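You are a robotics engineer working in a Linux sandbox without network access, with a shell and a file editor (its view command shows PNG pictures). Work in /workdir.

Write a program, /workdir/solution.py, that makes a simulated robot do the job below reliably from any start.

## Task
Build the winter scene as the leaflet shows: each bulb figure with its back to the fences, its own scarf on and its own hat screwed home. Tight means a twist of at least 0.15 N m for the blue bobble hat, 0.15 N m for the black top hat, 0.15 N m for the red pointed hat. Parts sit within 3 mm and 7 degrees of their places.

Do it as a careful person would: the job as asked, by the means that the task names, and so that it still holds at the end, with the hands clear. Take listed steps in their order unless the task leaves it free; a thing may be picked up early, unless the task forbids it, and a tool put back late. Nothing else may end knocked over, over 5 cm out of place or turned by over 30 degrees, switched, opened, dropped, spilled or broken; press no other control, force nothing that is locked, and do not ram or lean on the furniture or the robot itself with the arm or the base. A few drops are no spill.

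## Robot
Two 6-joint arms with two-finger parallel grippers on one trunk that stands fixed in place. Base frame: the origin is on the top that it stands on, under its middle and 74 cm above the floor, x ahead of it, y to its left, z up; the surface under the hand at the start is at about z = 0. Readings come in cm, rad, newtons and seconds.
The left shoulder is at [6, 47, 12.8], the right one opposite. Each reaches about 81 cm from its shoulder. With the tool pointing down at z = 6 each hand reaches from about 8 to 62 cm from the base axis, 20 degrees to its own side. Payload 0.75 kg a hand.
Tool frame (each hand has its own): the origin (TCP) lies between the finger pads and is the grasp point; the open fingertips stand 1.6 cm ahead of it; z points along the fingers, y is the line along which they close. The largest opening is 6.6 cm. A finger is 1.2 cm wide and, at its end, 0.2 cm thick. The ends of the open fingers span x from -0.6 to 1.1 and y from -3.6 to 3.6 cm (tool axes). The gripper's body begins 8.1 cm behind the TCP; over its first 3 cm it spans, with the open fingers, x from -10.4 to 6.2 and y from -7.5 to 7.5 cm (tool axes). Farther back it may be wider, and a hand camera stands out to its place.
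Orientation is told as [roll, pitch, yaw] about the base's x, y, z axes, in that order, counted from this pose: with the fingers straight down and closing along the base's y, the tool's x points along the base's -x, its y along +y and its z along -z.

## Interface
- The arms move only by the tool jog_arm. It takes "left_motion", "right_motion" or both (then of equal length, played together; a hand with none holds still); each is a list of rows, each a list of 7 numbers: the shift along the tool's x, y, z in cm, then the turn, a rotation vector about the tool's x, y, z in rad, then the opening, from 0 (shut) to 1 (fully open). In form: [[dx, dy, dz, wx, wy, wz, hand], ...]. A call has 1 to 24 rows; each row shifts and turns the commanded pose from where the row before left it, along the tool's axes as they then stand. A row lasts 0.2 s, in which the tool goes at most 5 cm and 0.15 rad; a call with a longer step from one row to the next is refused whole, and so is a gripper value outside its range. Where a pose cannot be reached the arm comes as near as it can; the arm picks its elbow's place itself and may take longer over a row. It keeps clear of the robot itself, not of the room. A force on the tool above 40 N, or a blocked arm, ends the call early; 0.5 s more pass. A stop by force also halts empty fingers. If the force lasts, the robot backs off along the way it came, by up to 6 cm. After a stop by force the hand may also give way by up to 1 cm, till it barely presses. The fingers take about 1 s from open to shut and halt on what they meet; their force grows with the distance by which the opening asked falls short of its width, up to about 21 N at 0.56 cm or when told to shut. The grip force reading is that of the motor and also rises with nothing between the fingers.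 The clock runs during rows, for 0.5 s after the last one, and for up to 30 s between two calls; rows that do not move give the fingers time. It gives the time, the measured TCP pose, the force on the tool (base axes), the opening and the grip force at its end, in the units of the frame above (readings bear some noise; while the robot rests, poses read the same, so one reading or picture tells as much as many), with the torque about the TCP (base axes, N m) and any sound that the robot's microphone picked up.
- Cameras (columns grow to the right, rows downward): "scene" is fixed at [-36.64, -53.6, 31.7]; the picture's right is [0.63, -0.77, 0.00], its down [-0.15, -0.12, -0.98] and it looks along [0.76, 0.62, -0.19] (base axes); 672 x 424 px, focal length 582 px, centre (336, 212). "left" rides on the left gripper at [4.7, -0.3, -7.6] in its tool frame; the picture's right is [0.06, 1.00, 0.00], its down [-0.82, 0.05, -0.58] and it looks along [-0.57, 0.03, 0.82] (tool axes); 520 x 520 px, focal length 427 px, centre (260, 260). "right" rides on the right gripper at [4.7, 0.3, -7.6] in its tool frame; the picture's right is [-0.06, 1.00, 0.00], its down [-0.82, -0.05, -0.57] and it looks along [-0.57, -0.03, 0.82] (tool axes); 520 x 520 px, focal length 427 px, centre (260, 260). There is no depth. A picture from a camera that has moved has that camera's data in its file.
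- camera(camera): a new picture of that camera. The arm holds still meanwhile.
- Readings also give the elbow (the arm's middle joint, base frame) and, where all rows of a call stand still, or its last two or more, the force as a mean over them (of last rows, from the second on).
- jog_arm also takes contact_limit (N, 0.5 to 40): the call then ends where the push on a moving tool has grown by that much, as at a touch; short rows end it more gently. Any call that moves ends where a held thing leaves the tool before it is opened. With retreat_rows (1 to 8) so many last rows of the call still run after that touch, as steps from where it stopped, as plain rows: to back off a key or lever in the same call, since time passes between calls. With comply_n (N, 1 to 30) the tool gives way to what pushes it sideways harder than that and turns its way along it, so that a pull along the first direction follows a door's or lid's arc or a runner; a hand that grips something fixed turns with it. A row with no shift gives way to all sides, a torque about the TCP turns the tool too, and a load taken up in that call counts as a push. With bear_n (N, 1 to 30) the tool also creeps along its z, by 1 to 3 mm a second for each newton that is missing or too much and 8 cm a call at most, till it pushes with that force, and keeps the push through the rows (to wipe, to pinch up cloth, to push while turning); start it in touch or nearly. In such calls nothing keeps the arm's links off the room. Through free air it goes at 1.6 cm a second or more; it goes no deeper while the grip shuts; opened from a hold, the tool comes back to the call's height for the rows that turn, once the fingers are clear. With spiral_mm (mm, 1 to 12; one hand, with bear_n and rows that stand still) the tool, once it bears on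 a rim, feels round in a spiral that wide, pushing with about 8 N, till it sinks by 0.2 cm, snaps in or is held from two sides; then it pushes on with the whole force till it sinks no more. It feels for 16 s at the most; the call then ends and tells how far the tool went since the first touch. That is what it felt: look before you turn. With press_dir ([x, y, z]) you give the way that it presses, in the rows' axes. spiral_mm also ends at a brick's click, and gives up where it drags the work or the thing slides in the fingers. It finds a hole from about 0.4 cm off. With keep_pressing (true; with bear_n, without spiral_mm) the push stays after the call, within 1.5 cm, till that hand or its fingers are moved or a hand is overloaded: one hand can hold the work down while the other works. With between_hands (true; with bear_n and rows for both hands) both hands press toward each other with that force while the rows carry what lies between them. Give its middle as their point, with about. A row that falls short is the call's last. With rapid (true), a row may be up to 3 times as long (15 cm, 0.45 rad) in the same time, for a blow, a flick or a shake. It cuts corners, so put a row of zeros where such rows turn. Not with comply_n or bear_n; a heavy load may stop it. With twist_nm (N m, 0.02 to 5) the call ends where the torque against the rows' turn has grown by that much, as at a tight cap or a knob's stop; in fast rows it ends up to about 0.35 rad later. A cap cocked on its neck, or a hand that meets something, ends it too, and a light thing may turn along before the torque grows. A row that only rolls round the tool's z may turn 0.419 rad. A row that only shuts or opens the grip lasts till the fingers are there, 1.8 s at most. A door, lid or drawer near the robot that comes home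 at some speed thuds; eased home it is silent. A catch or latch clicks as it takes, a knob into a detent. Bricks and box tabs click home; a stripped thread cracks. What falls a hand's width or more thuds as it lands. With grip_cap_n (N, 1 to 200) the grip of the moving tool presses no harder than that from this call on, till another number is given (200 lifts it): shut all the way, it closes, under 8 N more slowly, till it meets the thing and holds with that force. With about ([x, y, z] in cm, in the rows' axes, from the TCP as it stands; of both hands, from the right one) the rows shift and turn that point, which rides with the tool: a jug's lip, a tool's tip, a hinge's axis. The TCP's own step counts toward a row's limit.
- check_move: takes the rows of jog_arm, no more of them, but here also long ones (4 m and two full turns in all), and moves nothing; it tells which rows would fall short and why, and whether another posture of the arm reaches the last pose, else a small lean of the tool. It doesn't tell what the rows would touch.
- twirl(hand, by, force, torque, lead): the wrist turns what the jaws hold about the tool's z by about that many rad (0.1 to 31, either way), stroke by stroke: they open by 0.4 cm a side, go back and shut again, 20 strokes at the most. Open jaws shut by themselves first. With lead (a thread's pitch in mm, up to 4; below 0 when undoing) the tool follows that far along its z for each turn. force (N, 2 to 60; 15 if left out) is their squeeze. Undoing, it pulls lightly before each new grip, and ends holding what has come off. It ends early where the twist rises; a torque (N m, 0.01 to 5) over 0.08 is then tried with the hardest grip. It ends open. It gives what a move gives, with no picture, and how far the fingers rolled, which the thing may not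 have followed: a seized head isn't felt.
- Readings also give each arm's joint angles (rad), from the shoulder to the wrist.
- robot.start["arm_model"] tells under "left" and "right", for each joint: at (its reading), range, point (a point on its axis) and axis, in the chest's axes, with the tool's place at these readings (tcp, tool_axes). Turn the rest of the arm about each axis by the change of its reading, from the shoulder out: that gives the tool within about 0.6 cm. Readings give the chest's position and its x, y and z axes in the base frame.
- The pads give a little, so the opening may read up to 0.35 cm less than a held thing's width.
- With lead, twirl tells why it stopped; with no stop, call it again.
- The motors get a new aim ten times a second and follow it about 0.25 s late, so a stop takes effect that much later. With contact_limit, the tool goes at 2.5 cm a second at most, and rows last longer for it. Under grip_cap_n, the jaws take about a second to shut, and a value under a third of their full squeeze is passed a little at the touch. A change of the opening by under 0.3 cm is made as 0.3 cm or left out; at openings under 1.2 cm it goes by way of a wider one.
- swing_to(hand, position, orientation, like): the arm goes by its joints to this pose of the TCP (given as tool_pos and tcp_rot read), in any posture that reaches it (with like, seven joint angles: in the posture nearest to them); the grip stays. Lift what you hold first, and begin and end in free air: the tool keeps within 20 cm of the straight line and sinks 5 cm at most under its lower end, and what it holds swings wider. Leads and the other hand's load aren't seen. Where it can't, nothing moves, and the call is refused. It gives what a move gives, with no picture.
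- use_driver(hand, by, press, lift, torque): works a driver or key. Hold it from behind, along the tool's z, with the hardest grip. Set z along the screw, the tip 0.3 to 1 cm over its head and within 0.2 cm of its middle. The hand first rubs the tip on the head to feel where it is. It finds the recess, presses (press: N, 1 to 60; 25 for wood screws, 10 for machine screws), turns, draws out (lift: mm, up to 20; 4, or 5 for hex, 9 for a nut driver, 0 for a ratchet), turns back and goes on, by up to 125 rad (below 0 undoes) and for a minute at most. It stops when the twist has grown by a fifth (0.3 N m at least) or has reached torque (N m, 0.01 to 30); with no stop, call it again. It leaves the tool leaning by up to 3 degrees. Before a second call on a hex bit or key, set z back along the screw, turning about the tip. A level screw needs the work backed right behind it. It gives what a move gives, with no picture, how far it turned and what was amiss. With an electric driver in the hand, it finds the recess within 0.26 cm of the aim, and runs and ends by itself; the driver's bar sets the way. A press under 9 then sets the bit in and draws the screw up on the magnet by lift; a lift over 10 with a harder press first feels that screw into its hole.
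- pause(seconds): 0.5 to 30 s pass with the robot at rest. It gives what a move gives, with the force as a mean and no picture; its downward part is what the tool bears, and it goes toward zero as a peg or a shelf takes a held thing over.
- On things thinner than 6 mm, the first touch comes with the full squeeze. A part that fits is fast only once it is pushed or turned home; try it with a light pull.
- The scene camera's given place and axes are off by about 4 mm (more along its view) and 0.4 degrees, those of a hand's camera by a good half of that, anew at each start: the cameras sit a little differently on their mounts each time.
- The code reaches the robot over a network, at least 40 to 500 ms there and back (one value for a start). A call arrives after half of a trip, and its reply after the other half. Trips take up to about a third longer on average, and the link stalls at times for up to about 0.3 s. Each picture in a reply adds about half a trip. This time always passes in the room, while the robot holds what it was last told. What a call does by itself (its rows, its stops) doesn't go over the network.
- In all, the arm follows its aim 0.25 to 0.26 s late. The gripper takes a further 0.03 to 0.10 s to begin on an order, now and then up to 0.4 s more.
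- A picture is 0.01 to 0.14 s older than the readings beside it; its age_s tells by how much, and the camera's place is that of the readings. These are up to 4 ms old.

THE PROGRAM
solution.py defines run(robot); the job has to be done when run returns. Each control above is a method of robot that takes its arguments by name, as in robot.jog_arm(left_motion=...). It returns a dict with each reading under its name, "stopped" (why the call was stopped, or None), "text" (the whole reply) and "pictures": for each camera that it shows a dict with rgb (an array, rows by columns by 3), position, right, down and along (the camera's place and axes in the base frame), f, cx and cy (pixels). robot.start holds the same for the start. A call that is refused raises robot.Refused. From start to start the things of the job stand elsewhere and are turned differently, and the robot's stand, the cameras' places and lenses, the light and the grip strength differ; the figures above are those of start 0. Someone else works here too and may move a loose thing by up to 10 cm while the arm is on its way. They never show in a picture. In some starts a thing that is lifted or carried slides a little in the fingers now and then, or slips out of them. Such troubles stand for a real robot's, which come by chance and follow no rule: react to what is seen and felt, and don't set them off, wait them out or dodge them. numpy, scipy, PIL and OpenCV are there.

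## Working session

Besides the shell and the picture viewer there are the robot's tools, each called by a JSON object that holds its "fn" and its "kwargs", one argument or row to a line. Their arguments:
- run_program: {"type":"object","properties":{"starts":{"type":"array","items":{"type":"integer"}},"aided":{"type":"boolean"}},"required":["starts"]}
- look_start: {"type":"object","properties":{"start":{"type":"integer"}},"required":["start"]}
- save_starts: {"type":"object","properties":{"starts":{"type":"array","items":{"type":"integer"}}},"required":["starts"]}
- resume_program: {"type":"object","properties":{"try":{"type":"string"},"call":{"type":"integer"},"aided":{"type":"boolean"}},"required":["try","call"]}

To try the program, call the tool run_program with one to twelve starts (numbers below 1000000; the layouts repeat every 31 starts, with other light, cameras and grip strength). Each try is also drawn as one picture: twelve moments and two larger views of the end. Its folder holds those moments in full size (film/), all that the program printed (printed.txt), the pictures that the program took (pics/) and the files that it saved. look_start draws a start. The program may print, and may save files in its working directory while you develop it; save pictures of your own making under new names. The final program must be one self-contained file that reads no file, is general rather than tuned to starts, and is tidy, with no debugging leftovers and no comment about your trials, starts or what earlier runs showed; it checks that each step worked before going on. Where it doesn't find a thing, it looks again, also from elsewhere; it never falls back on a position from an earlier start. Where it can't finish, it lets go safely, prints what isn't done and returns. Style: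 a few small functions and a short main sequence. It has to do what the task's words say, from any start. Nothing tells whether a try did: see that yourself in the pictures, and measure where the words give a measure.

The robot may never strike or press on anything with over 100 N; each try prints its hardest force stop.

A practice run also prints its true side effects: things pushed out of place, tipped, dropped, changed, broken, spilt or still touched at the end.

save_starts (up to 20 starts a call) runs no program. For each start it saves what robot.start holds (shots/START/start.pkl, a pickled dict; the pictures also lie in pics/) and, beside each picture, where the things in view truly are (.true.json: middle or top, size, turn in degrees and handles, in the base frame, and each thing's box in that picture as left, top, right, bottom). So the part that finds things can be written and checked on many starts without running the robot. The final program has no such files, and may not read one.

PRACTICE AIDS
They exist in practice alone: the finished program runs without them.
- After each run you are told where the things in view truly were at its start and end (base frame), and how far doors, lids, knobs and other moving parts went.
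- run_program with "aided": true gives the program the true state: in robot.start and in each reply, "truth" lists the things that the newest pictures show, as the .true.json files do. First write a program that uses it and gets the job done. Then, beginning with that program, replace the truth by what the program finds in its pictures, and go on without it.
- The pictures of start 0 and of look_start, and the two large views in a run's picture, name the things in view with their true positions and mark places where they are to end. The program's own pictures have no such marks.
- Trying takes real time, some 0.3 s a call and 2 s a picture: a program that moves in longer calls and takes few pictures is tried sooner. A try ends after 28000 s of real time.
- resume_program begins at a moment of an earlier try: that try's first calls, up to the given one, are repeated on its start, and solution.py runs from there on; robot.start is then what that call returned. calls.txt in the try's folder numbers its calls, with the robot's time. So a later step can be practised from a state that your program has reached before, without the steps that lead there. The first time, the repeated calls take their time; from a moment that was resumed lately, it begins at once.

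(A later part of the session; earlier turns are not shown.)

```bash
cd /workdir && ls && wc -l src/* exp/* && cat build.sh && cat src/a_geom.py src/b_shapes.py
```

```text
_c.py
_r1.py
build.sh
cal
data
dev.py
exp
keep_grip
mont.py
pics
runs
shots
solution.py
src
start0
tab.py
tab2.py
v
   161 src/a_geom.py
   185 src/b_shapes.py
    85 src/c_models.py
   125 src/d_arm.py
   254 src/e_view.py
   114 src/f_move.py
   133 src/g_find.py
    35 src/h_job.py
    35 src/i_scene.py
   141 src/j_hands.py
    39 exp/base0.py
    65 exp/base1.py
    25 exp/c1.py
     9 exp/c2.py
     7 exp/dbg.py
    11 exp/e1.py
    51 exp/e2.py
    15 exp/e3.py
    10 exp/e4.py
    13 exp/e5.py
    45 exp/emod.py
    17 exp/f1.py
    19 exp/f2.py
    22 exp/f3.py
    19 exp/f4.py
    68 exp/h.py
    58 exp/m.py
    21 exp/m1.py
     4 exp/o1.py
    26 exp/o2.py
    13 exp/o3.py
     5 exp/o4.py
    22 exp/o5.py
    13 exp/o6.py
    77 exp/pfit.py
    44 exp/r1.py
    20 exp/rect.py
   439 exp/sight.pkl
    28 exp/t1.py
    55 exp/t2.py
    30 exp/t3.py
    39 exp/t4.py
    62 exp/t_close.py
    18 exp/t_fr.py
  2677 total
#!/bin/bash
# usage: build.sh [dev files...]  -> solution.py
cd /workdir; cat src/[a-y]_*.py "$@" > solution.py; python3 -c "import ast;ast.parse(open('solution.py').read())"; wc -l solution.py
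"""Builds the winter scene: figures, scarves, hats, fences and trees, in the leaflet's order.

Lengths are in cm and angles in rad. A pose is a 4 x 4 matrix; a part's own z is its upright axis.
"""
import itertools
from dataclasses import dataclass, field
from functools import cached_property

import cv2
import numpy as np
from scipy.optimize import least_squares
from scipy.spatial import ConvexHull, KDTree
from scipy.spatial.transform import Rotation

DEG = np.pi / 180
UP = np.array([0.0, 0.0, 1.0])
FINGERS_DOWN = np.diag([-1.0, 1.0, -1.0])
WAIST_LIMIT = 1.335  # farther round, the arm meets the trunk


class Trouble(Exception):
    """A step did not work; the caller looks again and retries, or gives up safely."""


# ---------------------------------------------------------------- geometry

def rot_x(a):
    c, s = np.cos(a), np.sin(a)
    return np.array([[1.0, 0, 0], [0, c, -s], [0, s, c]])


def rot_y(a):
    c, s = np.cos(a), np.sin(a)
    return np.array([[c, 0, s], [0, 1.0, 0], [-s, 0, c]])


def rot_z(a):
    c, s = np.cos(a), np.sin(a)
    return np.array([[c, -s, 0], [s, c, 0], [0, 0, 1.0]])


def rot(vector):
    return cv2.Rodrigues(np.array(vector, float))[0]


def rot_vector(R):
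    return Rotation.from_matrix(R).as_rotvec()


def pose(R=np.eye(3), p=(0, 0, 0)):
    T = np.eye(4)
    T[:3, :3], T[:3, 3] = R, p
    return T


def shift(x=0.0, y=0.0, z=0.0):
    return pose(p=(x, y, z))


def inv(T):
    return pose(T[:3, :3].T, -T[:3, :3].T @ T[:3, 3])


def carry(T, points):
    """Points given in the frame T, told in the frame that T is given in."""
    return np.asarray(points) @ T[:3, :3].T + T[:3, 3]


def nudged(T, step):
    """T after a small turn (step[:3]) and shift (step[3:]) in its own axes."""
    return T @ pose(rot(step[:3]), step[3:])


def step_between(A, B):
    D = inv(A) @ B
    return np.r_[rot_vector(D[:3, :3]), D[:3, 3]]


def unit(v):
    return v / np.maximum(np.linalg.norm(v, axis=-1, keepdims=True), 1e-9)


def length(v):
    return np.linalg.norm(v, axis=-1)


def wrap(angle, period=2 * np.pi):
    return (angle + period / 2) % period - period / 2


def heading(T):
    return np.arctan2(T[1, 0], T[0, 0])


def lean(T):
    return np.arccos(np.clip(T[2, 2], -1, 1))


def grid(*axes):
    return np.stack(np.meshgrid(*axes, indexing="ij"), -1).reshape(-1, len(axes))


def axes_along(direction):
    """Axes whose z has this direction."""
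    z = unit(direction)
    return rot_z(np.arctan2(z[1], z[0])) @ rot_y(np.arccos(np.clip(z[2], -1, 1)))


def hand_axes(yaw, pitch=0.0, roll=0.0):
    """Tool axes; with a negative pitch the fingers point out along the yaw."""
    return rot_z(yaw) @ rot_y(pitch) @ rot_x(roll) @ FINGERS_DOWN


class Chain:
    """Kinematics of one arm: waist, shoulder, elbow and a wrist whose three axes meet.

    Joint angles are the motors' readings; offsets and stand tell how the true arm differs from them.
    """

    def __init__(self, model, chest):
        points, at = np.array(model["point"]), model["at"]
        upper = points[3] - points[1]
        self.sign = model["axis"][0][2]
        self.shoulder = points[1] + chest
        self.upper, self.fore = length(upper), length(points[5] - points[3])
        self.hand = length(model["tcp"] - points[5])
        self.crook = np.arctan2(length(upper[:2]), upper[2]) * np.sign(upper[0]) - at[1]
        self.low, self.high = np.delete(model["range"], 2, axis=0).T
        self.low[0], self.high[0] = -WAIST_LIMIT, WAIST_LIMIT
        self.offsets, self.stand = np.zeros(6), shift(*self.shoulder)

    def links(self, q):
        """Elbow, wrist and tool pose."""
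        q = q + self.offsets
        waist = self.stand[:3, :3] @ rot_z(self.sign * q[0])
        elbow = self.stand[:3, 3] + waist @ rot_y(q[1] + self.crook)[:, 2] * self.upper
        fore = waist @ rot_y(q[1] + q[2])
        wrist = elbow + fore[:, 2] * self.fore
        R = fore @ rot_z(self.sign * q[3]) @ rot_y(q[4]) @ rot_z(self.sign * q[5])
        return elbow, wrist, pose(R, wrist + R[:, 2] * self.hand)

    def tool(self, q):
        return self.links(q)[2]

    def solve(self, T):
        """Joint angles for a tool pose, with the elbow up and the wrist bent downward."""
        T = inv(self.stand) @ T
        w = T[:3, 3] - T[:3, 2] * self.hand
        cos = (w @ w - self.upper ** 2 - self.fore ** 2) / (2 * self.upper * self.fore)
        bend = np.arccos(min(max(cos, -1), 1))
        tip = np.arctan2(np.hypot(w[0], w[1]), w[2])
        tip -= np.arctan2(self.fore * np.sin(bend), self.upper + self.fore * np.cos(bend))
        waist = np.arctan2(w[1], w[0])
        M = (rot_z(waist) @ rot_y(tip + bend)).T @ T[:3, :3]
        return wrap(np.array([self.sign * waist, tip - self.crook, bend + self.crook,
                              self.sign * np.arctan2(M[1, 2], M[0, 2]), np.arctan2(np.hypot(M[0, 2], M[1, 2]), M[2, 2]),
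                              self.sign * np.arctan2(M[2, 1], -M[2, 0])]) - self.offsets)

    def slack(self, q):
        """How far the joints are from their ends, a straight elbow and a straight wrist."""
        return min((q - self.low).min(), (self.high - q).min(), q[2] - self.crook - 0.2, q[4] - 0.25)


# ---------------------------------------------------------------- shapes

# Each paint beside the table's colour: least and most log lightness, log red / green, log blue / green, their spread.
PAINTS = {
    "table": (-0.65, 0.22, 0.0, 0.0, 0.02), "plaque": (0.1, 0.8, -0.035, 0.04, 0.02), "wood": (-0.4, 0.45, 0.2, -0.35, 0.05),
    "white": (-0.25, 0.8, 0.06, -0.04, 0.03), "black": (-2.4, -0.85, 0.12, -0.2, 0.17), "stick": (-1.1, 0.0, 0.17, -0.29, 0.05),
    "brown": (-1.5, 0.0, 0.33, -0.68, 0.08), "skin": (-0.6, 0.25, 0.29, -0.28, 0.05), "leaf": (-1.9, -0.6, -0.75, -0.85, 0.16),
    "green": (-1.7, -0.4, -0.85, -1.0, 0.2), "red": (-1.6, -0.1, 1.2, -0.4, 0.16), "blue": (-1.1, 0.0, -0.7, 0.56, 0.12),
    "purple": (-1.4, 0.0, 0.54, 0.72, 0.14), "yellow": (-0.9, 0.2, 0.24, -1.45, 0.12)}
PAINT = {name: k for k, name in enumerate([*PAINTS, "mirror", "bright"])}
SIDES = np.array([(rot_z(2.4 * k) @ rot_y(np.arccos(1 - (k + 0.5) / 75)))[:, 2] for k in range(150)])


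def thinned(points, spacing):
    """Indices of points that lie about a spacing apart."""
    cells = np.floor(points / spacing + 0.37).astype(int) @ [1, 1009, 1009 ** 2]
    return np.unique(cells, return_index=True)[1]


class Lathe:
    """A turned solid. Its profile runs counterclockwise as (radius, z, paint of the stretch that follows)."""
    CELL = 0.04

    def __init__(self, profile, x=0.0):
        self.origin = np.array([x, 0.0, 0.0])
        corners = np.array([p[:2] for p in profile], float)
        rows = []
        for a, b, (*_, paint) in zip(corners, corners[1:], profile):
            normal = unit(np.array([b[1] - a[1], a[0] - b[0]]))
            for t in np.linspace(0, 1, 2 + int(length(b - a) / 0.25)):
                rows.append([*(a + (b - a) * t), *normal, PAINT[paint]])
        r, z, nr, nz, paint = np.array(rows).T[..., None]
        turn = np.linspace(0, 2 * np.pi, 49)
        self.points = np.stack([r * np.cos(turn), r * np.sin(turn), z + 0 * turn], -1) + self.origin
        self.normals = np.stack([nr * np.cos(turn), nr * np.sin(turn), nz + 0 * turn], -1)
        self.paints = (paint + 0 * turn).astype(int)
        self.low = np.array([-corners[:, 0].max(), corners[:, 1].min()]) - 2
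        mask = np.zeros(((corners.max(0) + 2 - self.low) / self.CELL).astype(int)[::-1], np.uint8)
        cv2.fillPoly(mask, [np.round((corners * [s, 1] - self.low) / self.CELL).astype(int) for s in (1, -1)], 1)
        outside, inside = (cv2.distanceTransform(m, cv2.DIST_L2, 0) for m in (1 - mask, mask))
        self.field = (outside - inside) * self.CELL

    def skin(self):
        return self.points.reshape(-1, 3), self.normals.reshape(-1, 3), self.paints.ravel()

    def distance(self, points):
        p = points - self.origin
        cell = (np.stack([np.hypot(p[..., 0], p[..., 1]), p[..., 2]], -1) - self.low) / self.CELL
        held = np.clip(cell, 0, np.array(self.field.shape[::-1]) - 1)
        k = np.round(held).astype(int)
        return self.field[k[..., 1], k[..., 0]] + 0.7 * length(cell - held) * self.CELL

    def outline(self, eye):
        facing = ((eye - self.points) * self.normals).sum(-1)
        found = []
        for a, b in ((np.s_[:-1], np.s_[1:]), (np.s_[:, :-1], np.s_[:, 1:])):
            turns = facing[a] * facing[b] < 0
            t = (facing[a][turns] / (facing[a][turns] - facing[b][turns]))[:, None]
            mix = [v[a][turns] * (1 - t) + v[b][turns] * t for v in (self.points, self.normals)]
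            found.append((mix[0], unit(mix[1]), np.where(facing[a] > 0, self.paints[a], self.paints[b])[turns]))
        return [np.concatenate(column) for column in zip(*found)]


class Block:
    """A convex solid with flat faces."""

    def __init__(self, corners, paint="black"):
        self.hull = hull = ConvexHull(corners)
        self.paint, self.planes = PAINT[paint], np.unique(hull.equations.round(6), axis=0)
        points, sides = [], []
        for face, (triangle, neighbours) in enumerate(zip(hull.simplices, hull.neighbors)):
            for k, other in enumerate(neighbours):
                pair = hull.equations[[face, other], :3]
                if other > face and pair[0] @ pair[1] < 0.999:
                    a, b = hull.points[np.delete(triangle, k)]
                    count = 1 + int(length(b - a) / 0.3)
                    points += [a + (b - a) * (i + 0.5) / count for i in range(count)]
                    sides += [pair] * count
        self.edges, self.sides = np.array(points), np.array(sides)

    def skin(self):
        points, normals = [], []
        for triangle, plane in zip(self.hull.points[self.hull.simplices], self.hull.equations):
            count = 2 + int(length(triangle - triangle[[1, 2, 0]]).max() / 0.5)
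            mix = grid(*[np.linspace(0, 1, count)] * 2)
            mix = mix[mix.sum(1) < 1.001]
            points.append(triangle[0] + mix @ (triangle[1:] - triangle[0]))
            normals.append(np.tile(plane[:3], (len(mix), 1)))
        points = np.concatenate(points)
        return points, np.concatenate(normals), np.full(len(points), self.paint)

    def distance(self, points):
        return (points @ self.planes[:, :3].T + self.planes[:, 3]).max(-1)

    def outline(self, eye):
        facing = ((eye - self.edges)[:, None] * self.sides).sum(-1)
        turns = facing.prod(1) < 0
        normals = (np.abs(facing[turns, ::-1, None]) * self.sides[turns]).sum(1)
        return self.edges[turns], unit(normals), np.full(turns.sum(), self.paint)


def box(x, y, z, paint="black"):
    """A block from its spans; a single number is a span of that much to either side."""
    return Block(grid(*[(-s, s) if np.isscalar(s) else s for s in (x, y, z)]), paint)


class Shape:
    """A rigid thing made of lathes and blocks."""

    def __init__(self, *solids, spacing=0.5):
        self.solids, self.spacing, self.marks = solids, spacing, []
        points, normals, paints = map(np.concatenate, zip(*(s.skin() for s in solids)))
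        bare = np.flatnonzero(self.distance(points + 0.1 * normals) > 0)
        keep = bare[thinned(points[bare] + 0.4 * normals[bare] * spacing, spacing)]
        self.points, self.normals, self.paints = points[keep], normals[keep], paints[keep]
        self.middle = (points.min(0) + points.max(0)) / 2
        self.radius, self.half = length(points - self.middle).max(), np.ptp(points, axis=0) / 2

    def distance(self, points):
        """About how far the points are from the surface, negative inside."""
        return np.min([s.distance(points) for s in self.solids], 0)

    def outline(self, eye):
        """Points on the outline as seen from the eye, normals across the line of sight, and paints."""
        points, normals, paints = map(np.concatenate, zip(*(s.outline(eye) for s in self.solids)))
        keep = thinned(points + 0.1 * normals, self.spacing / 2)
        return points[keep], normals[keep], paints[keep]

    @cached_property
    def looks(self):
        """For each of the SIDES that it may be seen from: points that show, points just beside it, and their paints."""
        random, gap, looks = np.random.default_rng(0), max(self.spacing, 0.6), []
        for side in SIDES:
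            facing, depth = self.normals @ side, self.points @ side
            flat = self.points - np.outer(depth, side)
            tree = KDTree(flat)
            apart, near = tree.query(flat, 10)
            covered = ((apart < 0.7 * self.spacing) & (depth[near] > depth[:, None] + 2.5 * self.spacing)).any(1)
            shown = np.maximum(facing - 0.2, 0) * ~covered + 1e-9
            outward = gap * unit(self.normals - np.outer(facing, side))
            beside = (tree.query(flat + outward)[0] > 0.75 * gap) + 1e-9
            a, b = (random.choice(len(flat), 100, p=weights / weights.sum()) for weights in (shown, beside))
            looks.append(([self.points[a], self.points[b] + outward[b]], [self.paints[a], self.paints[b]]))
        return [np.array(column) for column in zip(*looks)]


class PlaqueShape(Shape):
    """The plaque; its outline is the rim of its top face and of its pockets and holes."""
    TOP = 1.8
    POCKETS = ((-9, -2.8), (0, -2.8), (9, -2.8))
    FENCE_HOLES = ((-7.7, 5), (-1.7, 5), (1.7, 5), (7.7, 5))
    TREE_HOLES = ((-12.5, 4), (12.5, 4))

    def __init__(self):
        super().__init__(box(15, 7, (0, self.TOP), "plaque"), spacing=2)
        rims = [self.square((0, 0), (14.98, 6.98), 0.8, 1)] + [self.square(c, (1.44, 1.44), 0.45, -1) for c in self.POCKETS]
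        around = np.array([rot_z(a)[:2, 0] for a in np.arange(10) * np.pi / 5])
        for holes, radius in ((self.FENCE_HOLES, 0.275), (self.TREE_HOLES, 0.405)):
            rims += [(c + radius * around, -around) for c in holes]
        points, outward = map(np.concatenate, zip(*rims))
        self.rim = np.c_[points, np.full(len(points), self.TOP)]
        self.outward = np.c_[outward, np.zeros(len(points))]
        self.outer = np.arange(len(points)) < len(rims[0][0])

    @staticmethod
    def square(centre, half, step, sign):
        points, normals = [], []
        for axis, side in itertools.product((0, 1), (-1, 1)):
            normal, along, span = side * np.eye(2)[axis], np.eye(2)[1 - axis], half[1 - axis] - 0.3
            for s in np.linspace(-span, span, int(2 * span / step)):
                points.append(centre + normal * half[axis] + along * s)
                normals.append(sign * normal)
        return np.array(points), np.array(normals)

    def outline(self, eye):
        rays = eye - self.rim
        crisp = ~self.outer | ((rays * self.outward).sum(1) < 0)
        normals = unit(np.cross(rays, np.cross(self.outward, UP)))
        normals *= np.sign((normals * self.outward).sum(1, keepdims=True))
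        return self.rim[crisp], normals[crisp], np.full(crisp.sum(), PAINT["bright"])


PLAQUE = PlaqueShape()
```

```bash
cd /workdir && cat src/c_models.py src/d_arm.py
```

```text
def finger(side):
    tip = grid((-0.12, 0.82), (0, 0.12), (1.6,))
    root = grid((-3.3, 2.4), (0.3, 2.6), (-4.3, -7.6))
    return Block(np.r_[tip, root] * [1, side, 1])


FINGERS = [Shape(finger(side), spacing=0.6) for side in (-1, 1)]
HAND = Shape(box(2.8, 7.5, (-10.3, -7.6)), box((2.8, 6.3), 1.4, (-10, -7.2)), box((-10.6, -2.8), 2.6, (-14, -9.3)),
             box(2.8, 3.2, (-23, -10.3)), spacing=1.2)
LIMB = Shape(Lathe([(0, -3, "black"), (3.8, -2, "black"), (3.8, 32, "black"), (0, 33.5, "black")]), spacing=3)
TRUNK = Shape(Lathe([(0, 0, "mirror"), (6, 0, "mirror"), (6, 12, "blue"), (3, 14, "blue"), (3, 40, "blue"), (0, 40, "blue")]),
              spacing=3)
ARM_BASE = Shape(Lathe([(r, z, "black") for r, z in ((0, 0), (11.5, 0), (11.5, 2), (7, 2), (7, 14), (0, 14))]),
                 box((-19, 0), 6, (0, 7)), spacing=3)


def hand_pieces(tool, width):
    """The hand's shapes with their poses."""
    return [(HAND, tool)] + [(shape, tool @ shift(y=side * width / 2)) for shape, side in zip(FINGERS, (-1, 1))]


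def arc(radius, z, first, last, paint, count=6):
    """A stretch of a ball's profile, between two latitudes in degrees."""
    return [(radius * np.cos(a), z + radius * np.sin(a), paint) for a in np.linspace(first, last, count) * DEG]


def bulb(body, belt, face, *patches):
    """A figure that faces its own -y; its patches of paint are (z, half height, half angle, paint)."""
    ball = arc(3.0, 4.4, -60, -7, body, 7)[:-1] + [(2.98, 4.05, belt)] + arc(3.0, 4.4, 7.6, 28, body, 4)
    neck = [(2.18, 6.5, body), (1.92, 7.0, face), (1.52, 8.0, face), (1.33, 8.9, face)]
    cap = [(1.27, 9.3, "mirror"), (1.27, 11.1, "black"), (0.85, 11.38, "black"), (0, 11.48, "black")]
    shape = Shape(Lathe([(0, 1.4, "white"), (1.45, 1.4, "white")] + ball + neck + cap), box(1.35, 1.35, (0, 1.4), "brown"))
    heights, radii = np.array([(z, r) for r, z, _ in ball + neck + cap]).T
    around = np.arctan2(shape.points[:, 0], -shape.points[:, 1])
    for z, tall, wide, paint in patches:
        shape.paints[np.hypot((shape.points[:, 2] - z) / tall, around / (wide * DEG)) < 0.9] = PAINT[paint]
        for u, v in ((0, 0), (0.5, 0), (-0.5, 0), (0, 0.5), (0, -0.5)):
            point = rot_z(u * wide * DEG) @ [0, -np.interp(z + v * tall, heights, radii), z + v * tall]
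            shape.marks.append((point, PAINT[paint], PAINT[body if z < 7 else face]))
    return shape


def tree():
    profile = [(0, 0, "brown"), (0.3, 0, "brown"), (0.385, 0.1, "brown"), (0.385, 2.8, "leaf")]
    for r, z in ((1.97, 2.8), (1.97, 3.9), (1.1, 5), (1.55, 5), (1.55, 5.9), (0.75, 7.1), (1.17, 7.1), (1.15, 7.95), (0, 9.8)):
        profile.append((r, z, "leaf"))
    return Shape(Lathe(profile), spacing=0.4)


def fence():
    post = [(r, z, "stick") for r, z in ((0, 0), (0.15, 0), (0.235, 0.1), (0.235, 5.6), (0.15, 5.7), (0, 5.7))]
    picket = np.r_[grid((-0.5, 0.5), (-0.22, 0.22), (1.65, 5.7)), grid((0,), (-0.22, 0.22), (6.4,))]
    rails = [box(3.9, y, z, "stick") for y in ((-0.4, -0.22), (0.22, 0.4)) for z in ((2.2, 3.1), (4.3, 5.2))]
    return Shape(*rails, *(Lathe(post, x) for x in (-3, 3)), *(Block(picket + [x, 0, 0], "stick") for x in (-1.6, 0, 1.6)),
                 spacing=0.4)


def scarf(paint):
    section = (2.2, 0), (2.7, 0), (2.84, 0.25), (2.84, 0.75), (2.7, 1), (2.2, 1), (2.08, 0.75), (2.08, 0.25), (2.2, 0)
    return Shape(Lathe([(r, z, paint) for r, z in section]), spacing=0.4)


def hat(brim, body, crown):
    inside = [(0, 2.1, body), (1.37, 2.1, body), (1.37, 0.3, brim), (1.5, 0, brim)]
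    return Shape(Lathe(inside + [(2.1, 0, brim), (2.1, 0.4, brim)] + crown), spacing=0.4)


def board(*rails):
    return Shape(box(12, 13, (0, 0.8), "wood"), *(box(11, y, (0.8, z), "wood") for y, z in rails), spacing=1.5)


PENGUIN = bulb("black", "black", "black", (4.3, 2.2, 49, "white"), (8.3, 0.95, 50, "white"))
SNOWMAN = bulb("white", "white", "white", *((z, 0.22, 5, "black") for z in (4.05, 5.05, 6.0)), (8.3, 0.2, 11, "brown"))
ELF = bulb("green", "black", "skin", *((z, 0.15, 8, "yellow") for z in (3.95, 4.9, 5.75)), (8.12, 0.2, 11, "red"))
TREE, FENCE = tree(), fence()
BOBBLE_HAT = hat("white", "blue", [(1.7, 0.4, "blue"), (1.7, 2.35, "blue"), (1.5, 2.9, "blue"), (0.9, 3.35, "blue")]
                 + arc(0.55, 4.0, -60, 90, "white"))
TOP_HAT = hat("black", "black", [(1.72, 0.4, "red"), (1.72, 1.1, "black"), (1.72, 3.43, "black"), (0, 3.43, "black")])
POINTED_HAT = hat("white", "red", [(1.72, 0.4, "red"), (1.72, 2.3, "red")] + arc(0.57, 5.6, -60, 90, "white"))
BOARD = board()
FIGURE_BOARD = board(((4.5, 9.5), 2.3), ((-3.2, -0.8), 2.3), ((-10.2, -7.8), 2.3))
HAT_BOARD = board(((-7.8, -7.0), 1.5), ((-5.0, -4.2), 1.5))
LEAFLET = Shape(Block(grid((-21, 21), (-9.6, 9.6), (0,)).tolist() + [(x, 2, 26.5) for x in (-21, 21)], "white"), spacing=2.5)


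# ---------------------------------------------------------------- arm

OPENING = 6.6
FRICTION_LAG = np.array([0.3, 0.55, 0.6, 0.25, 0.25, 0.45]) * DEG
ERROR_SPREAD = np.r_[np.array([0.8, 0.3, 0.35, 3, 1.5, 3.5, 0.17, 0.17, 0.17]) * DEG, 0.17, 0.17, 0.17,
                     0.3 * DEG, 0.3 * DEG, 0.3, 0.3, 0.1]


class Arm:
    """One arm. Its aim and readings are in the motors' terms; all other poses are true ones, that is, calibrated."""

    def __init__(self, robot, side):
        self.robot, self.side, self.reply = robot, side, robot.start
        self.motors, self.chain = (Chain(robot.start["arm_model"][side], np.array(robot.start["chest position"]))
                                   for _ in range(2))
        self.mount = self.lens = inv(self.read_pose()) @ camera_pose(robot.start["pictures"][side])
        self.errors = np.zeros(len(ERROR_SPREAD))
        self.sag, self.way = np.zeros(6), np.zeros(6)
        self.aim, self.opening = self.read_pose(), min(self.width, OPENING)
        self.load = self.grip = None

    def read(self, name):
        return np.array(self.reply[f"{self.side}_{name}"])

    def read_pose(self):
        return pose(Rotation.from_euler("xyz", self.read("tcp_rot")).as_matrix() @ FINGERS_DOWN,
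                    self.read("tool_pos"))

    @property
    def width(self):
        return float(self.read("grip_width"))

    @property
    def q(self):
        return self.motors.solve(self.read_pose())

    @property
    def tool(self):
        return self.chain.tool(self.q)

    def assume(self, errors):
        """Takes these joint offsets and errors of the camera's mount and of the arm's stand as true."""
        self.errors, self.chain.offsets, self.lens = errors, errors[:6], nudged(self.mount, errors[6:12])
        self.chain.stand = nudged(shift(*self.chain.shoulder), np.insert(errors[12:], 2, 0))

    def reach(self, T):
        """Joint angles for a tool pose, or None where the arm does not get there with ease."""
        q = self.chain.solve(T)
        return q if self.chain.slack(q) > 0.04 else None

    def pieces(self, q=None, width=None):
        """The shapes and poses of the hand, the limbs and what the hand holds."""
        elbow, wrist, tool = self.chain.links(self.q if q is None else q)
        limbs = [(LIMB, pose(axes_along(b - a), a)) for a, b in ((self.chain.shoulder, elbow), (elbow, wrist))]
        load = [(self.load.shape, tool @ self.grip)] if self.load else []
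        return hand_pieces(tool, self.width if width is None else width) + limbs + load

    def jog(self, steps, **options):
        """Plays steps of the aim (turn, shift); returns whether they all ran as asked."""
        for first in range(0, len(steps), 24):
            part = steps[first:first + 24]
            rows = [[*map(float, s[3:]), *map(float, s[:3]), self.opening / OPENING] for s in part]
            self.reply = self.robot.jog_arm(**{f"{self.side}_motion": rows}, **options)
            for step in part:
                self.aim = nudged(self.aim, step)
            if self.reply["stopped"] or "out of reach" in self.reply["text"]:
                self.forget_aim()
                return False
        return True

    def forget_aim(self):
        self.aim = self.read_pose()
        self.sag, self.way = np.zeros(6), np.zeros(6)

    def steps_through(self, aims, pace):
        """Row steps that take the aim through these joint angles, none longer than the pace."""
        steps, here = [], self.aim
        start = self.motors.solve(here)
        for end in aims:
            for count in itertools.count(1):
                poses = [here] + [self.motors.tool(start + (end - start) * (k + 1) / count) for k in range(count)]
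                leg = np.array([step_between(a, b) for a, b in zip(poses, poses[1:])])
                if length(leg[:, :3]).max() < 0.145 and length(leg[:, 3:]).max() < pace:
                    break
            steps += list(leg)
            start, here = end, poses[-1]
        return steps

    def aim_for(self, q):
        """The aim that holds the joints at q: it leads by what friction and weight take."""
        return q + self.sag + self.way * FRICTION_LAG

    def follow(self, path, pace=3.5, still=0, **options):
        """Follows a path of joint angles."""
        before, aims = self.q, []
        for q in path:
            moving = np.abs(q - before) > 0.15 * DEG
            self.way = np.where(moving, np.sign(q - before), self.way)
            aims.append(self.aim_for(q))
            before = np.where(moving, q, before)
        return self.jog(self.steps_through(aims, pace) + [np.zeros(6)] * still, **options)

    def settle(self, T, onward, within=0.05, point=(0, 0, 0)):
        """Creeps up to a pose, each joint from the side that suits the way on, until a point of the tool is there."""
        goal = self.chain.solve(T)
        self.way = np.where(self.chain.solve(onward) < goal, -1, 1)
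        for _ in range(5):
            aim = self.aim_for(goal)
            back = self.way * (2 * FRICTION_LAG + 0.35 * DEG)
            if not self.jog(self.steps_through([aim - back * k for k in (1, 1, 0.45, 0.25, 0.1, 0, 0)], 3)):
                raise Trouble(f"the {self.side} arm was stopped")
            miss = step_between(self.tool @ shift(*point), T @ shift(*point))
            if length(miss[3:]) < within and length(miss[:3]) < within / 6:
                return
            self.sag += 0.85 * (goal - self.q)

    def set_opening(self, width, **options):
        self.opening = float(np.clip(width, 0, OPENING))
        self.jog([np.zeros(6)], **options)

    def picture(self):
        shot = self.robot.camera(camera=self.side)["pictures"][self.side]
        return View(self, shot)
```

```bash
cd /workdir && cat src/e_view.py
```

```text
# ---------------------------------------------------------------- pictures

def camera_pose(shot):
    axes = np.array([shot["right"], shot["down"], shot["along"]], float).T
    return pose(Rotation.from_matrix(axes).as_matrix(), shot["position"])


def sample(image, pixels, outside=np.nan):
    """The image's values at pixel positions of any shape."""
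    flat = np.clip(pixels.reshape(-1, 2), -9, 9999).astype(np.float32)
    padded = np.pad(flat, ((0, -len(flat) % 1024 or 1024), (0, 0))).reshape(-1, 1024, 2)
    values = cv2.remap(image, padded, None, cv2.INTER_LINEAR, borderValue=(outside,) * 4)
    return values.reshape((-1,) + image.shape[2:])[:len(flat)].reshape(pixels.shape[:-1] + image.shape[2:])


def hidden(eye, points, pieces, margin=0.0):
    """Which of the points lie behind one of the (shape, pose) pieces."""
    covered = np.zeros(len(points), bool)
    rays, far = unit(eye - points), length(eye - points)
    for shape, T in pieces:
        to_middle = carry(T, shape.middle) - points
        along = (to_middle * rays).sum(1)
        near = (length(to_middle - along[:, None] * rays) < shape.radius + margin) & (along > -shape.radius) & ~covered
        start, way = carry(inv(T), points[near]), rays[near] @ T[:3, :3]
        t = np.maximum(along[near] - shape.radius, 0.4)
        blocked = np.zeros(len(t), bool)
        for _ in range(14 if near.any() else 0):
            gap = shape.distance(start + way * t[:, None]) - margin
            blocked |= (gap < 0.02) & (t < far[near])
            t += np.maximum(gap, 0.25)
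        covered[near] = blocked
    return covered


def paint_odds(colours):
    """For colours told as multiples of the table's: from -1 to 1, how much they are each paint and no background."""
    logs = np.log(colours + 0.1)
    light, tint = logs.mean(-1), logs[..., ::2] - logs[..., 1:2]
    grain = 0.006 / np.exp(light)
    fits = []
    for darkest, lightest, *hue, spread in PAINTS.values():
        depth, way = length(np.array(hue)), unit(np.array(hue))
        wide, long = grain + spread, grain + spread + 0.14 * depth
        miss = (((light - np.clip(light, darkest, lightest)) / 0.15) ** 2 + ((tint @ way - depth) / long) ** 2
                + ((tint * tint).sum(-1) - (tint @ way) ** 2) / wide ** 2)
        fits.append((1 + miss / 8) ** -5.5)
    grounds = [PAINT[name] for name in ("table", "plaque", "wood")]
    rivals = [0.01 + 0.5 * sum(fits[g] for g in grounds if g != k) for k in range(len(fits))]
    return np.array([(fit - rival) / (fit + rival) for fit, rival in zip(fits, rivals)] + [0 * light], np.float32)


class View:
    """A hand camera's picture, with the calibrated pose that it was taken from."""

    def __init__(self, arm, shot):
        self.arm, self.width, self.rgb = arm, arm.width, shot["rgb"]
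        self.f, self.centre = shot["f"], np.array([shot["cx"], shot["cy"]]) - 0.5
        self.q = arm.motors.solve(camera_pose(shot) @ inv(arm.mount))
        self.image = cv2.GaussianBlur(self.rgb.astype(np.float32), (0, 0), 0.7)
        self.brightness, self.known_odds = 4 * np.log(self.image.mean(2) + 20), None
        self.place()
        self.free = self.beside_fingers()

    def place(self):
        self.tool = self.arm.chain.tool(self.q)
        self.pose = self.tool @ self.arm.lens

    @property
    def eye(self):
        return self.pose[:3, 3]

    def pixels(self, points):
        c = (points - self.eye) @ self.pose[:3, :3]
        return self.f * c[..., :2] / np.maximum(c[..., 2:], 0.5) + self.centre

    def beside_fingers(self):
        """A mask that is 1 where the picture shows the room and not this hand's fingers."""
        near = np.zeros(self.rgb.shape[:2], np.uint8)
        for shape, T in hand_pieces(self.tool, self.width)[1:]:
            cv2.fillConvexPoly(near, cv2.convexHull(self.pixels(carry(T, shape.points)).astype(np.int32)), 1)
        dark = cv2.dilate(near, np.ones((31, 31))) & (self.image.max(2) < 0.6 * np.percentile(self.image, 75))
        return 1 - cv2.dilate(dark | cv2.erode(near, np.ones((31, 31))), np.ones((7, 7))).astype(np.float32)

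    @property
    def odds(self):
        """For each paint, at half size: how much the picture looks like it; 0 where it tells nothing."""
        if self.known_odds is None:
            small, free = (cv2.resize(m, None, fx=0.5, fy=0.5, interpolation=cv2.INTER_AREA) for m in (self.image, self.free))
            colours = small / self.arm.table_colour
            odds = paint_odds(colours)
            odds[PAINT["white"]][small.min(2) > 238] = odds[PAINT["plaque"]][small.min(2) > 238] = 0.7
            self.known_odds = np.pad(odds * free, ((0, 0), (1, 1), (1, 1)))
        return self.known_odds

    def paint(self, index, pixels):
        if index == PAINT["bright"]:
            return sample(self.brightness, pixels, 0)
        return sample(self.odds[index], pixels / 2 + 0.75, 0)

    def cells(self, points):
        """Where the points lie in the flattened maps of the odds."""
        size = len(self.odds[0])
        cells = np.clip(self.pixels(points) / 2 + 1.25, 0, size - 1).astype(np.int32)
        return cells[..., 1] * size + cells[..., 0]

    def unexplained(self, pieces):
        """A map like those of the odds that is 1 where the picture shows the room, and none of these pieces."""
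        mask = np.pad(self.free[::2, ::2], 1)
        for shape, T in pieces:
            points = carry(T, shape.points + 0.15 * shape.normals)
            points = points[(points - self.eye) @ self.pose[:3, 2] > 3]
            if len(points):
                cv2.fillConvexPoly(mask, cv2.convexHull((self.pixels(points) / 2 + 1.25).astype(np.int32)), 0)
        return mask

    def shows(self, points):
        """Which of the points lie in the free part of the picture."""
        return (sample(self.free, self.pixels(points), 0) > 0.5) & ((points - self.eye) @ self.pose[:3, 2] > 5)

    def find_edges(self, points, normals, paints, reach):
        """Looks for each outline point's edge within a reach of pixels.

        Returns how far outward it lies (pixels), the pixels to a cm there, and whether it was looked for and found.
        """
        across = (normals @ self.pose[:3, :3])[:, :2]
        scale = self.f / np.maximum((points - self.eye) @ self.pose[:3, 2], 0.5) / np.maximum(length(across), 0.2)
        s = np.arange(-reach - 2.5, reach + 2.6, 0.5)
        line = self.pixels(points)[:, None] + unit(across)[:, None] * s[:, None]
        colour, free = np.nan_to_num(sample(self.image, line)), sample(self.free, line, 0) > 0.99
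        like = np.zeros(line.shape[:2])
        for index in np.unique(paints):
            like[paints == index] = self.paint(index, line[paints == index])
        contrast = length(colour[:, 2:-6] - colour[:, 6:-2]) * (free[:, :-8] & free[:, 8:])
        score = contrast * np.clip(0.2 + like[:, :-8] - like[:, 8:], 0, 1) * np.exp(-0.5 * (s[4:-4] / reach) ** 2)
        peak = (contrast[:, 1:-1] >= contrast[:, :-2]) & (contrast[:, 1:-1] >= contrast[:, 2:])
        k, i = np.argmax(score[:, 1:-1] * peak, 1) + 1, np.arange(len(points))
        a, b, c = (contrast[i, k + d] for d in (-1, 0, 1))
        offset = s[4:-4][k] + 0.25 * np.clip((a - c) / np.minimum(a - 2 * b + c, -1e-6), -1, 1)
        looked = free[:, len(s) // 2 - 4] & free[:, len(s) // 2 + 4]
        return offset, scale, looked, looked & peak[i, k - 1] & (b > 10) & (score[i, k] > 1.5)


@dataclass
class Fit:
    pose: np.ndarray
    information: np.ndarray
    count: int
    support: float
    likeness: float = 0.0
    face: float = 0.0

    @property
    def merit(self):
        return self.likeness + self.support * min(1, self.count / 150)

    def good(self, count=30, support=0.55):
        return self.count >= count and self.support >= support


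def doubt(turn, move, tilt=None, height=None):
    """Information matrix of a pose's step for these standard deviations."""
    tilt, height = tilt or turn, height or move
    return np.diag(np.array([tilt, tilt, turn, move, move, height], float) ** -2)


def fit_outline(shape, guess, views, prior, others=(), reaches=(8, 6, 4, 3, 2, 2), start=None):
    """The pose near the guess at which the shape's outline lies on the pictures' edges."""
    T = guess if start is None else start
    for reach in reaches:
        rows, offsets, looked_for = [], [], 0
        for view in views:
            points, normals, paints = shape.outline(carry(inv(T), view.eye))
            world, outward = carry(T, points), normals @ T[:3, :3].T
            own = [] if shape is PLAQUE else [(shape, T)]
            shown = ~(hidden(view.eye, world + 0.12 * outward, own) | hidden(view.eye, world, others, 0.1))
            offset, scale, looked, found = view.find_edges(world[shown], outward[shown], paints[shown], reach)
            rows.append((np.c_[np.cross(points, normals), normals][shown] * scale[:, None])[found])
            offsets.append(offset[found])
            looked_for += looked.sum()
        J, offsets = np.concatenate(rows), np.concatenate(offsets)
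        step, back = np.zeros(6), step_between(T, guess)
        for soft in np.array([1.0, 0.5, 0.3, 0.25]) * reach:
            weight = 1 / (1 + ((offsets - J @ step) / soft) ** 2) ** 2 / (0.3 + 0.2 * reach) ** 2
            information = J.T @ (J * weight[:, None])
            step = np.linalg.solve(information + prior, J.T @ (weight * offsets) + prior @ back)
        T = nudged(T, step)
    count = int((np.abs(offsets - J @ step) < 1.2).sum())
    return Fit(T, information, count, count / max(looked_for, 1))


# ---------------------------------------------------------------- plaque and calibration

def search_plaque(view, near=None, spread=40.0):
    """The plaque's rough pose, from matching its rims against the picture as seen from above."""
    cell, centre = 0.3, np.array([32.0, 5.0]) if near is None else near[:2, 3]
    ticks = np.arange(-spread - 17, spread + 17, cell)
    floor = np.c_[grid(ticks, ticks) + centre, np.full(len(ticks) ** 2, PLAQUE.TOP)]
    light = np.where(view.free > 0, cv2.GaussianBlur(view.brightness, (0, 0), 1.2), np.nan)
    top = sample(light.astype(np.float32), view.pixels(floor)).reshape(len(ticks), -1)
    slope = np.nan_to_num(np.stack(np.gradient(top), -1))
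    slope = cv2.GaussianBlur(slope / (length(slope)[..., None] + 0.12), (0, 0), 0.8).astype(np.float32)
    turns = np.arange(0, 360, 3) * DEG if near is None else heading(near) + np.arange(-12, 13, 2) * DEG
    best = (-np.inf,)
    for turn, scale in itertools.product(turns, (0.95, 1.0, 1.05)):
        template = np.zeros((119, 119, 2), np.float32)
        cells = np.round(scale * PLAQUE.rim @ rot_z(turn).T / cell).astype(int) + 59
        np.add.at(template, (cells[:, 0], cells[:, 1]), -(PLAQUE.outward @ rot_z(turn).T)[:, :2])
        _, score, _, (j, i) = cv2.minMaxLoc(cv2.matchTemplate(slope, template, cv2.TM_CCORR))
        best = max(best, (score, turn, scale, i + 59, j + 59))
    _, turn, scale, i, j = best
    middle = view.eye + (np.array([*(centre + ticks[[i, j]]), PLAQUE.TOP]) - view.eye) / scale
    return pose(rot_z(turn), middle - PLAQUE.TOP * UP)


def sight_plaque(view, near=None, others=()):
    """The plaque as this picture alone has it, looked for ever more widely; None if it is not seen."""
    loose = doubt(0.1, 2.0)
    for spread in (40,) if near is None else (0, 5, 40):
        guess = search_plaque(view, near if spread < 40 else None, spread) if spread else near
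        fit = fit_outline(PLAQUE, guess, [view], loose, others, (9, 7, 5, 4, 3, 2, 2))
        if fit.good(60, 0.75):
            return fit
    return None


def table_colour(views, plaque):
    """The colour of the table round the plaque, in these pictures."""
    around = carry(plaque, np.r_[grid(np.arange(-17, 18, 2), (-10, 10), (0,)), grid((-18, 18), np.arange(-8, 9, 2), (0,))])
    colours = np.concatenate([sample(v.image, v.pixels(around), 0)[sample(v.free, v.pixels(around), 0) > 0.9] for v in views])
    return np.median(colours[np.ptp(colours, axis=1) < 0.25 * colours.max(1)], 0)


def calibrate(arms, sightings, plaque):
    """Fits the arms' errors and the plaque's pose to sightings: (view, plaque in camera axes, information)."""
    noise = np.linalg.inv(doubt(0.02 * DEG, 0.025))
    weights = [np.linalg.cholesky(np.linalg.inv(0.5 * np.linalg.inv(info + doubt(0.1, 2.0)) + noise)).T
               for *_, info in sightings]
    spread = np.tile(ERROR_SPREAD, len(arms))

    def misses(x):
        for arm, errors in zip(arms, np.split(x[3:], len(arms))):
            arm.assume(errors)
        T = pose(rot_z(x[2]), (x[0], x[1], 0))
        for view, *_ in sightings:
            view.place()
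        return np.concatenate([W @ step_between(view.pose @ seen, T) for (view, seen, _), W in zip(sightings, weights)]
                              + [x[3:] / spread])

    start = np.concatenate([plaque[:2, 3], [heading(plaque)]] + [arm.errors for arm in arms])
    x = least_squares(misses, start, x_scale=np.r_[1, 1, 0.03, spread], loss="soft_l1", f_scale=2.5, max_nfev=15).x
    each = length(misses(x)[:6 * len(sightings)].reshape(-1, 6))
    return pose(rot_z(x[2]), (x[0], x[1], 0)), each
```

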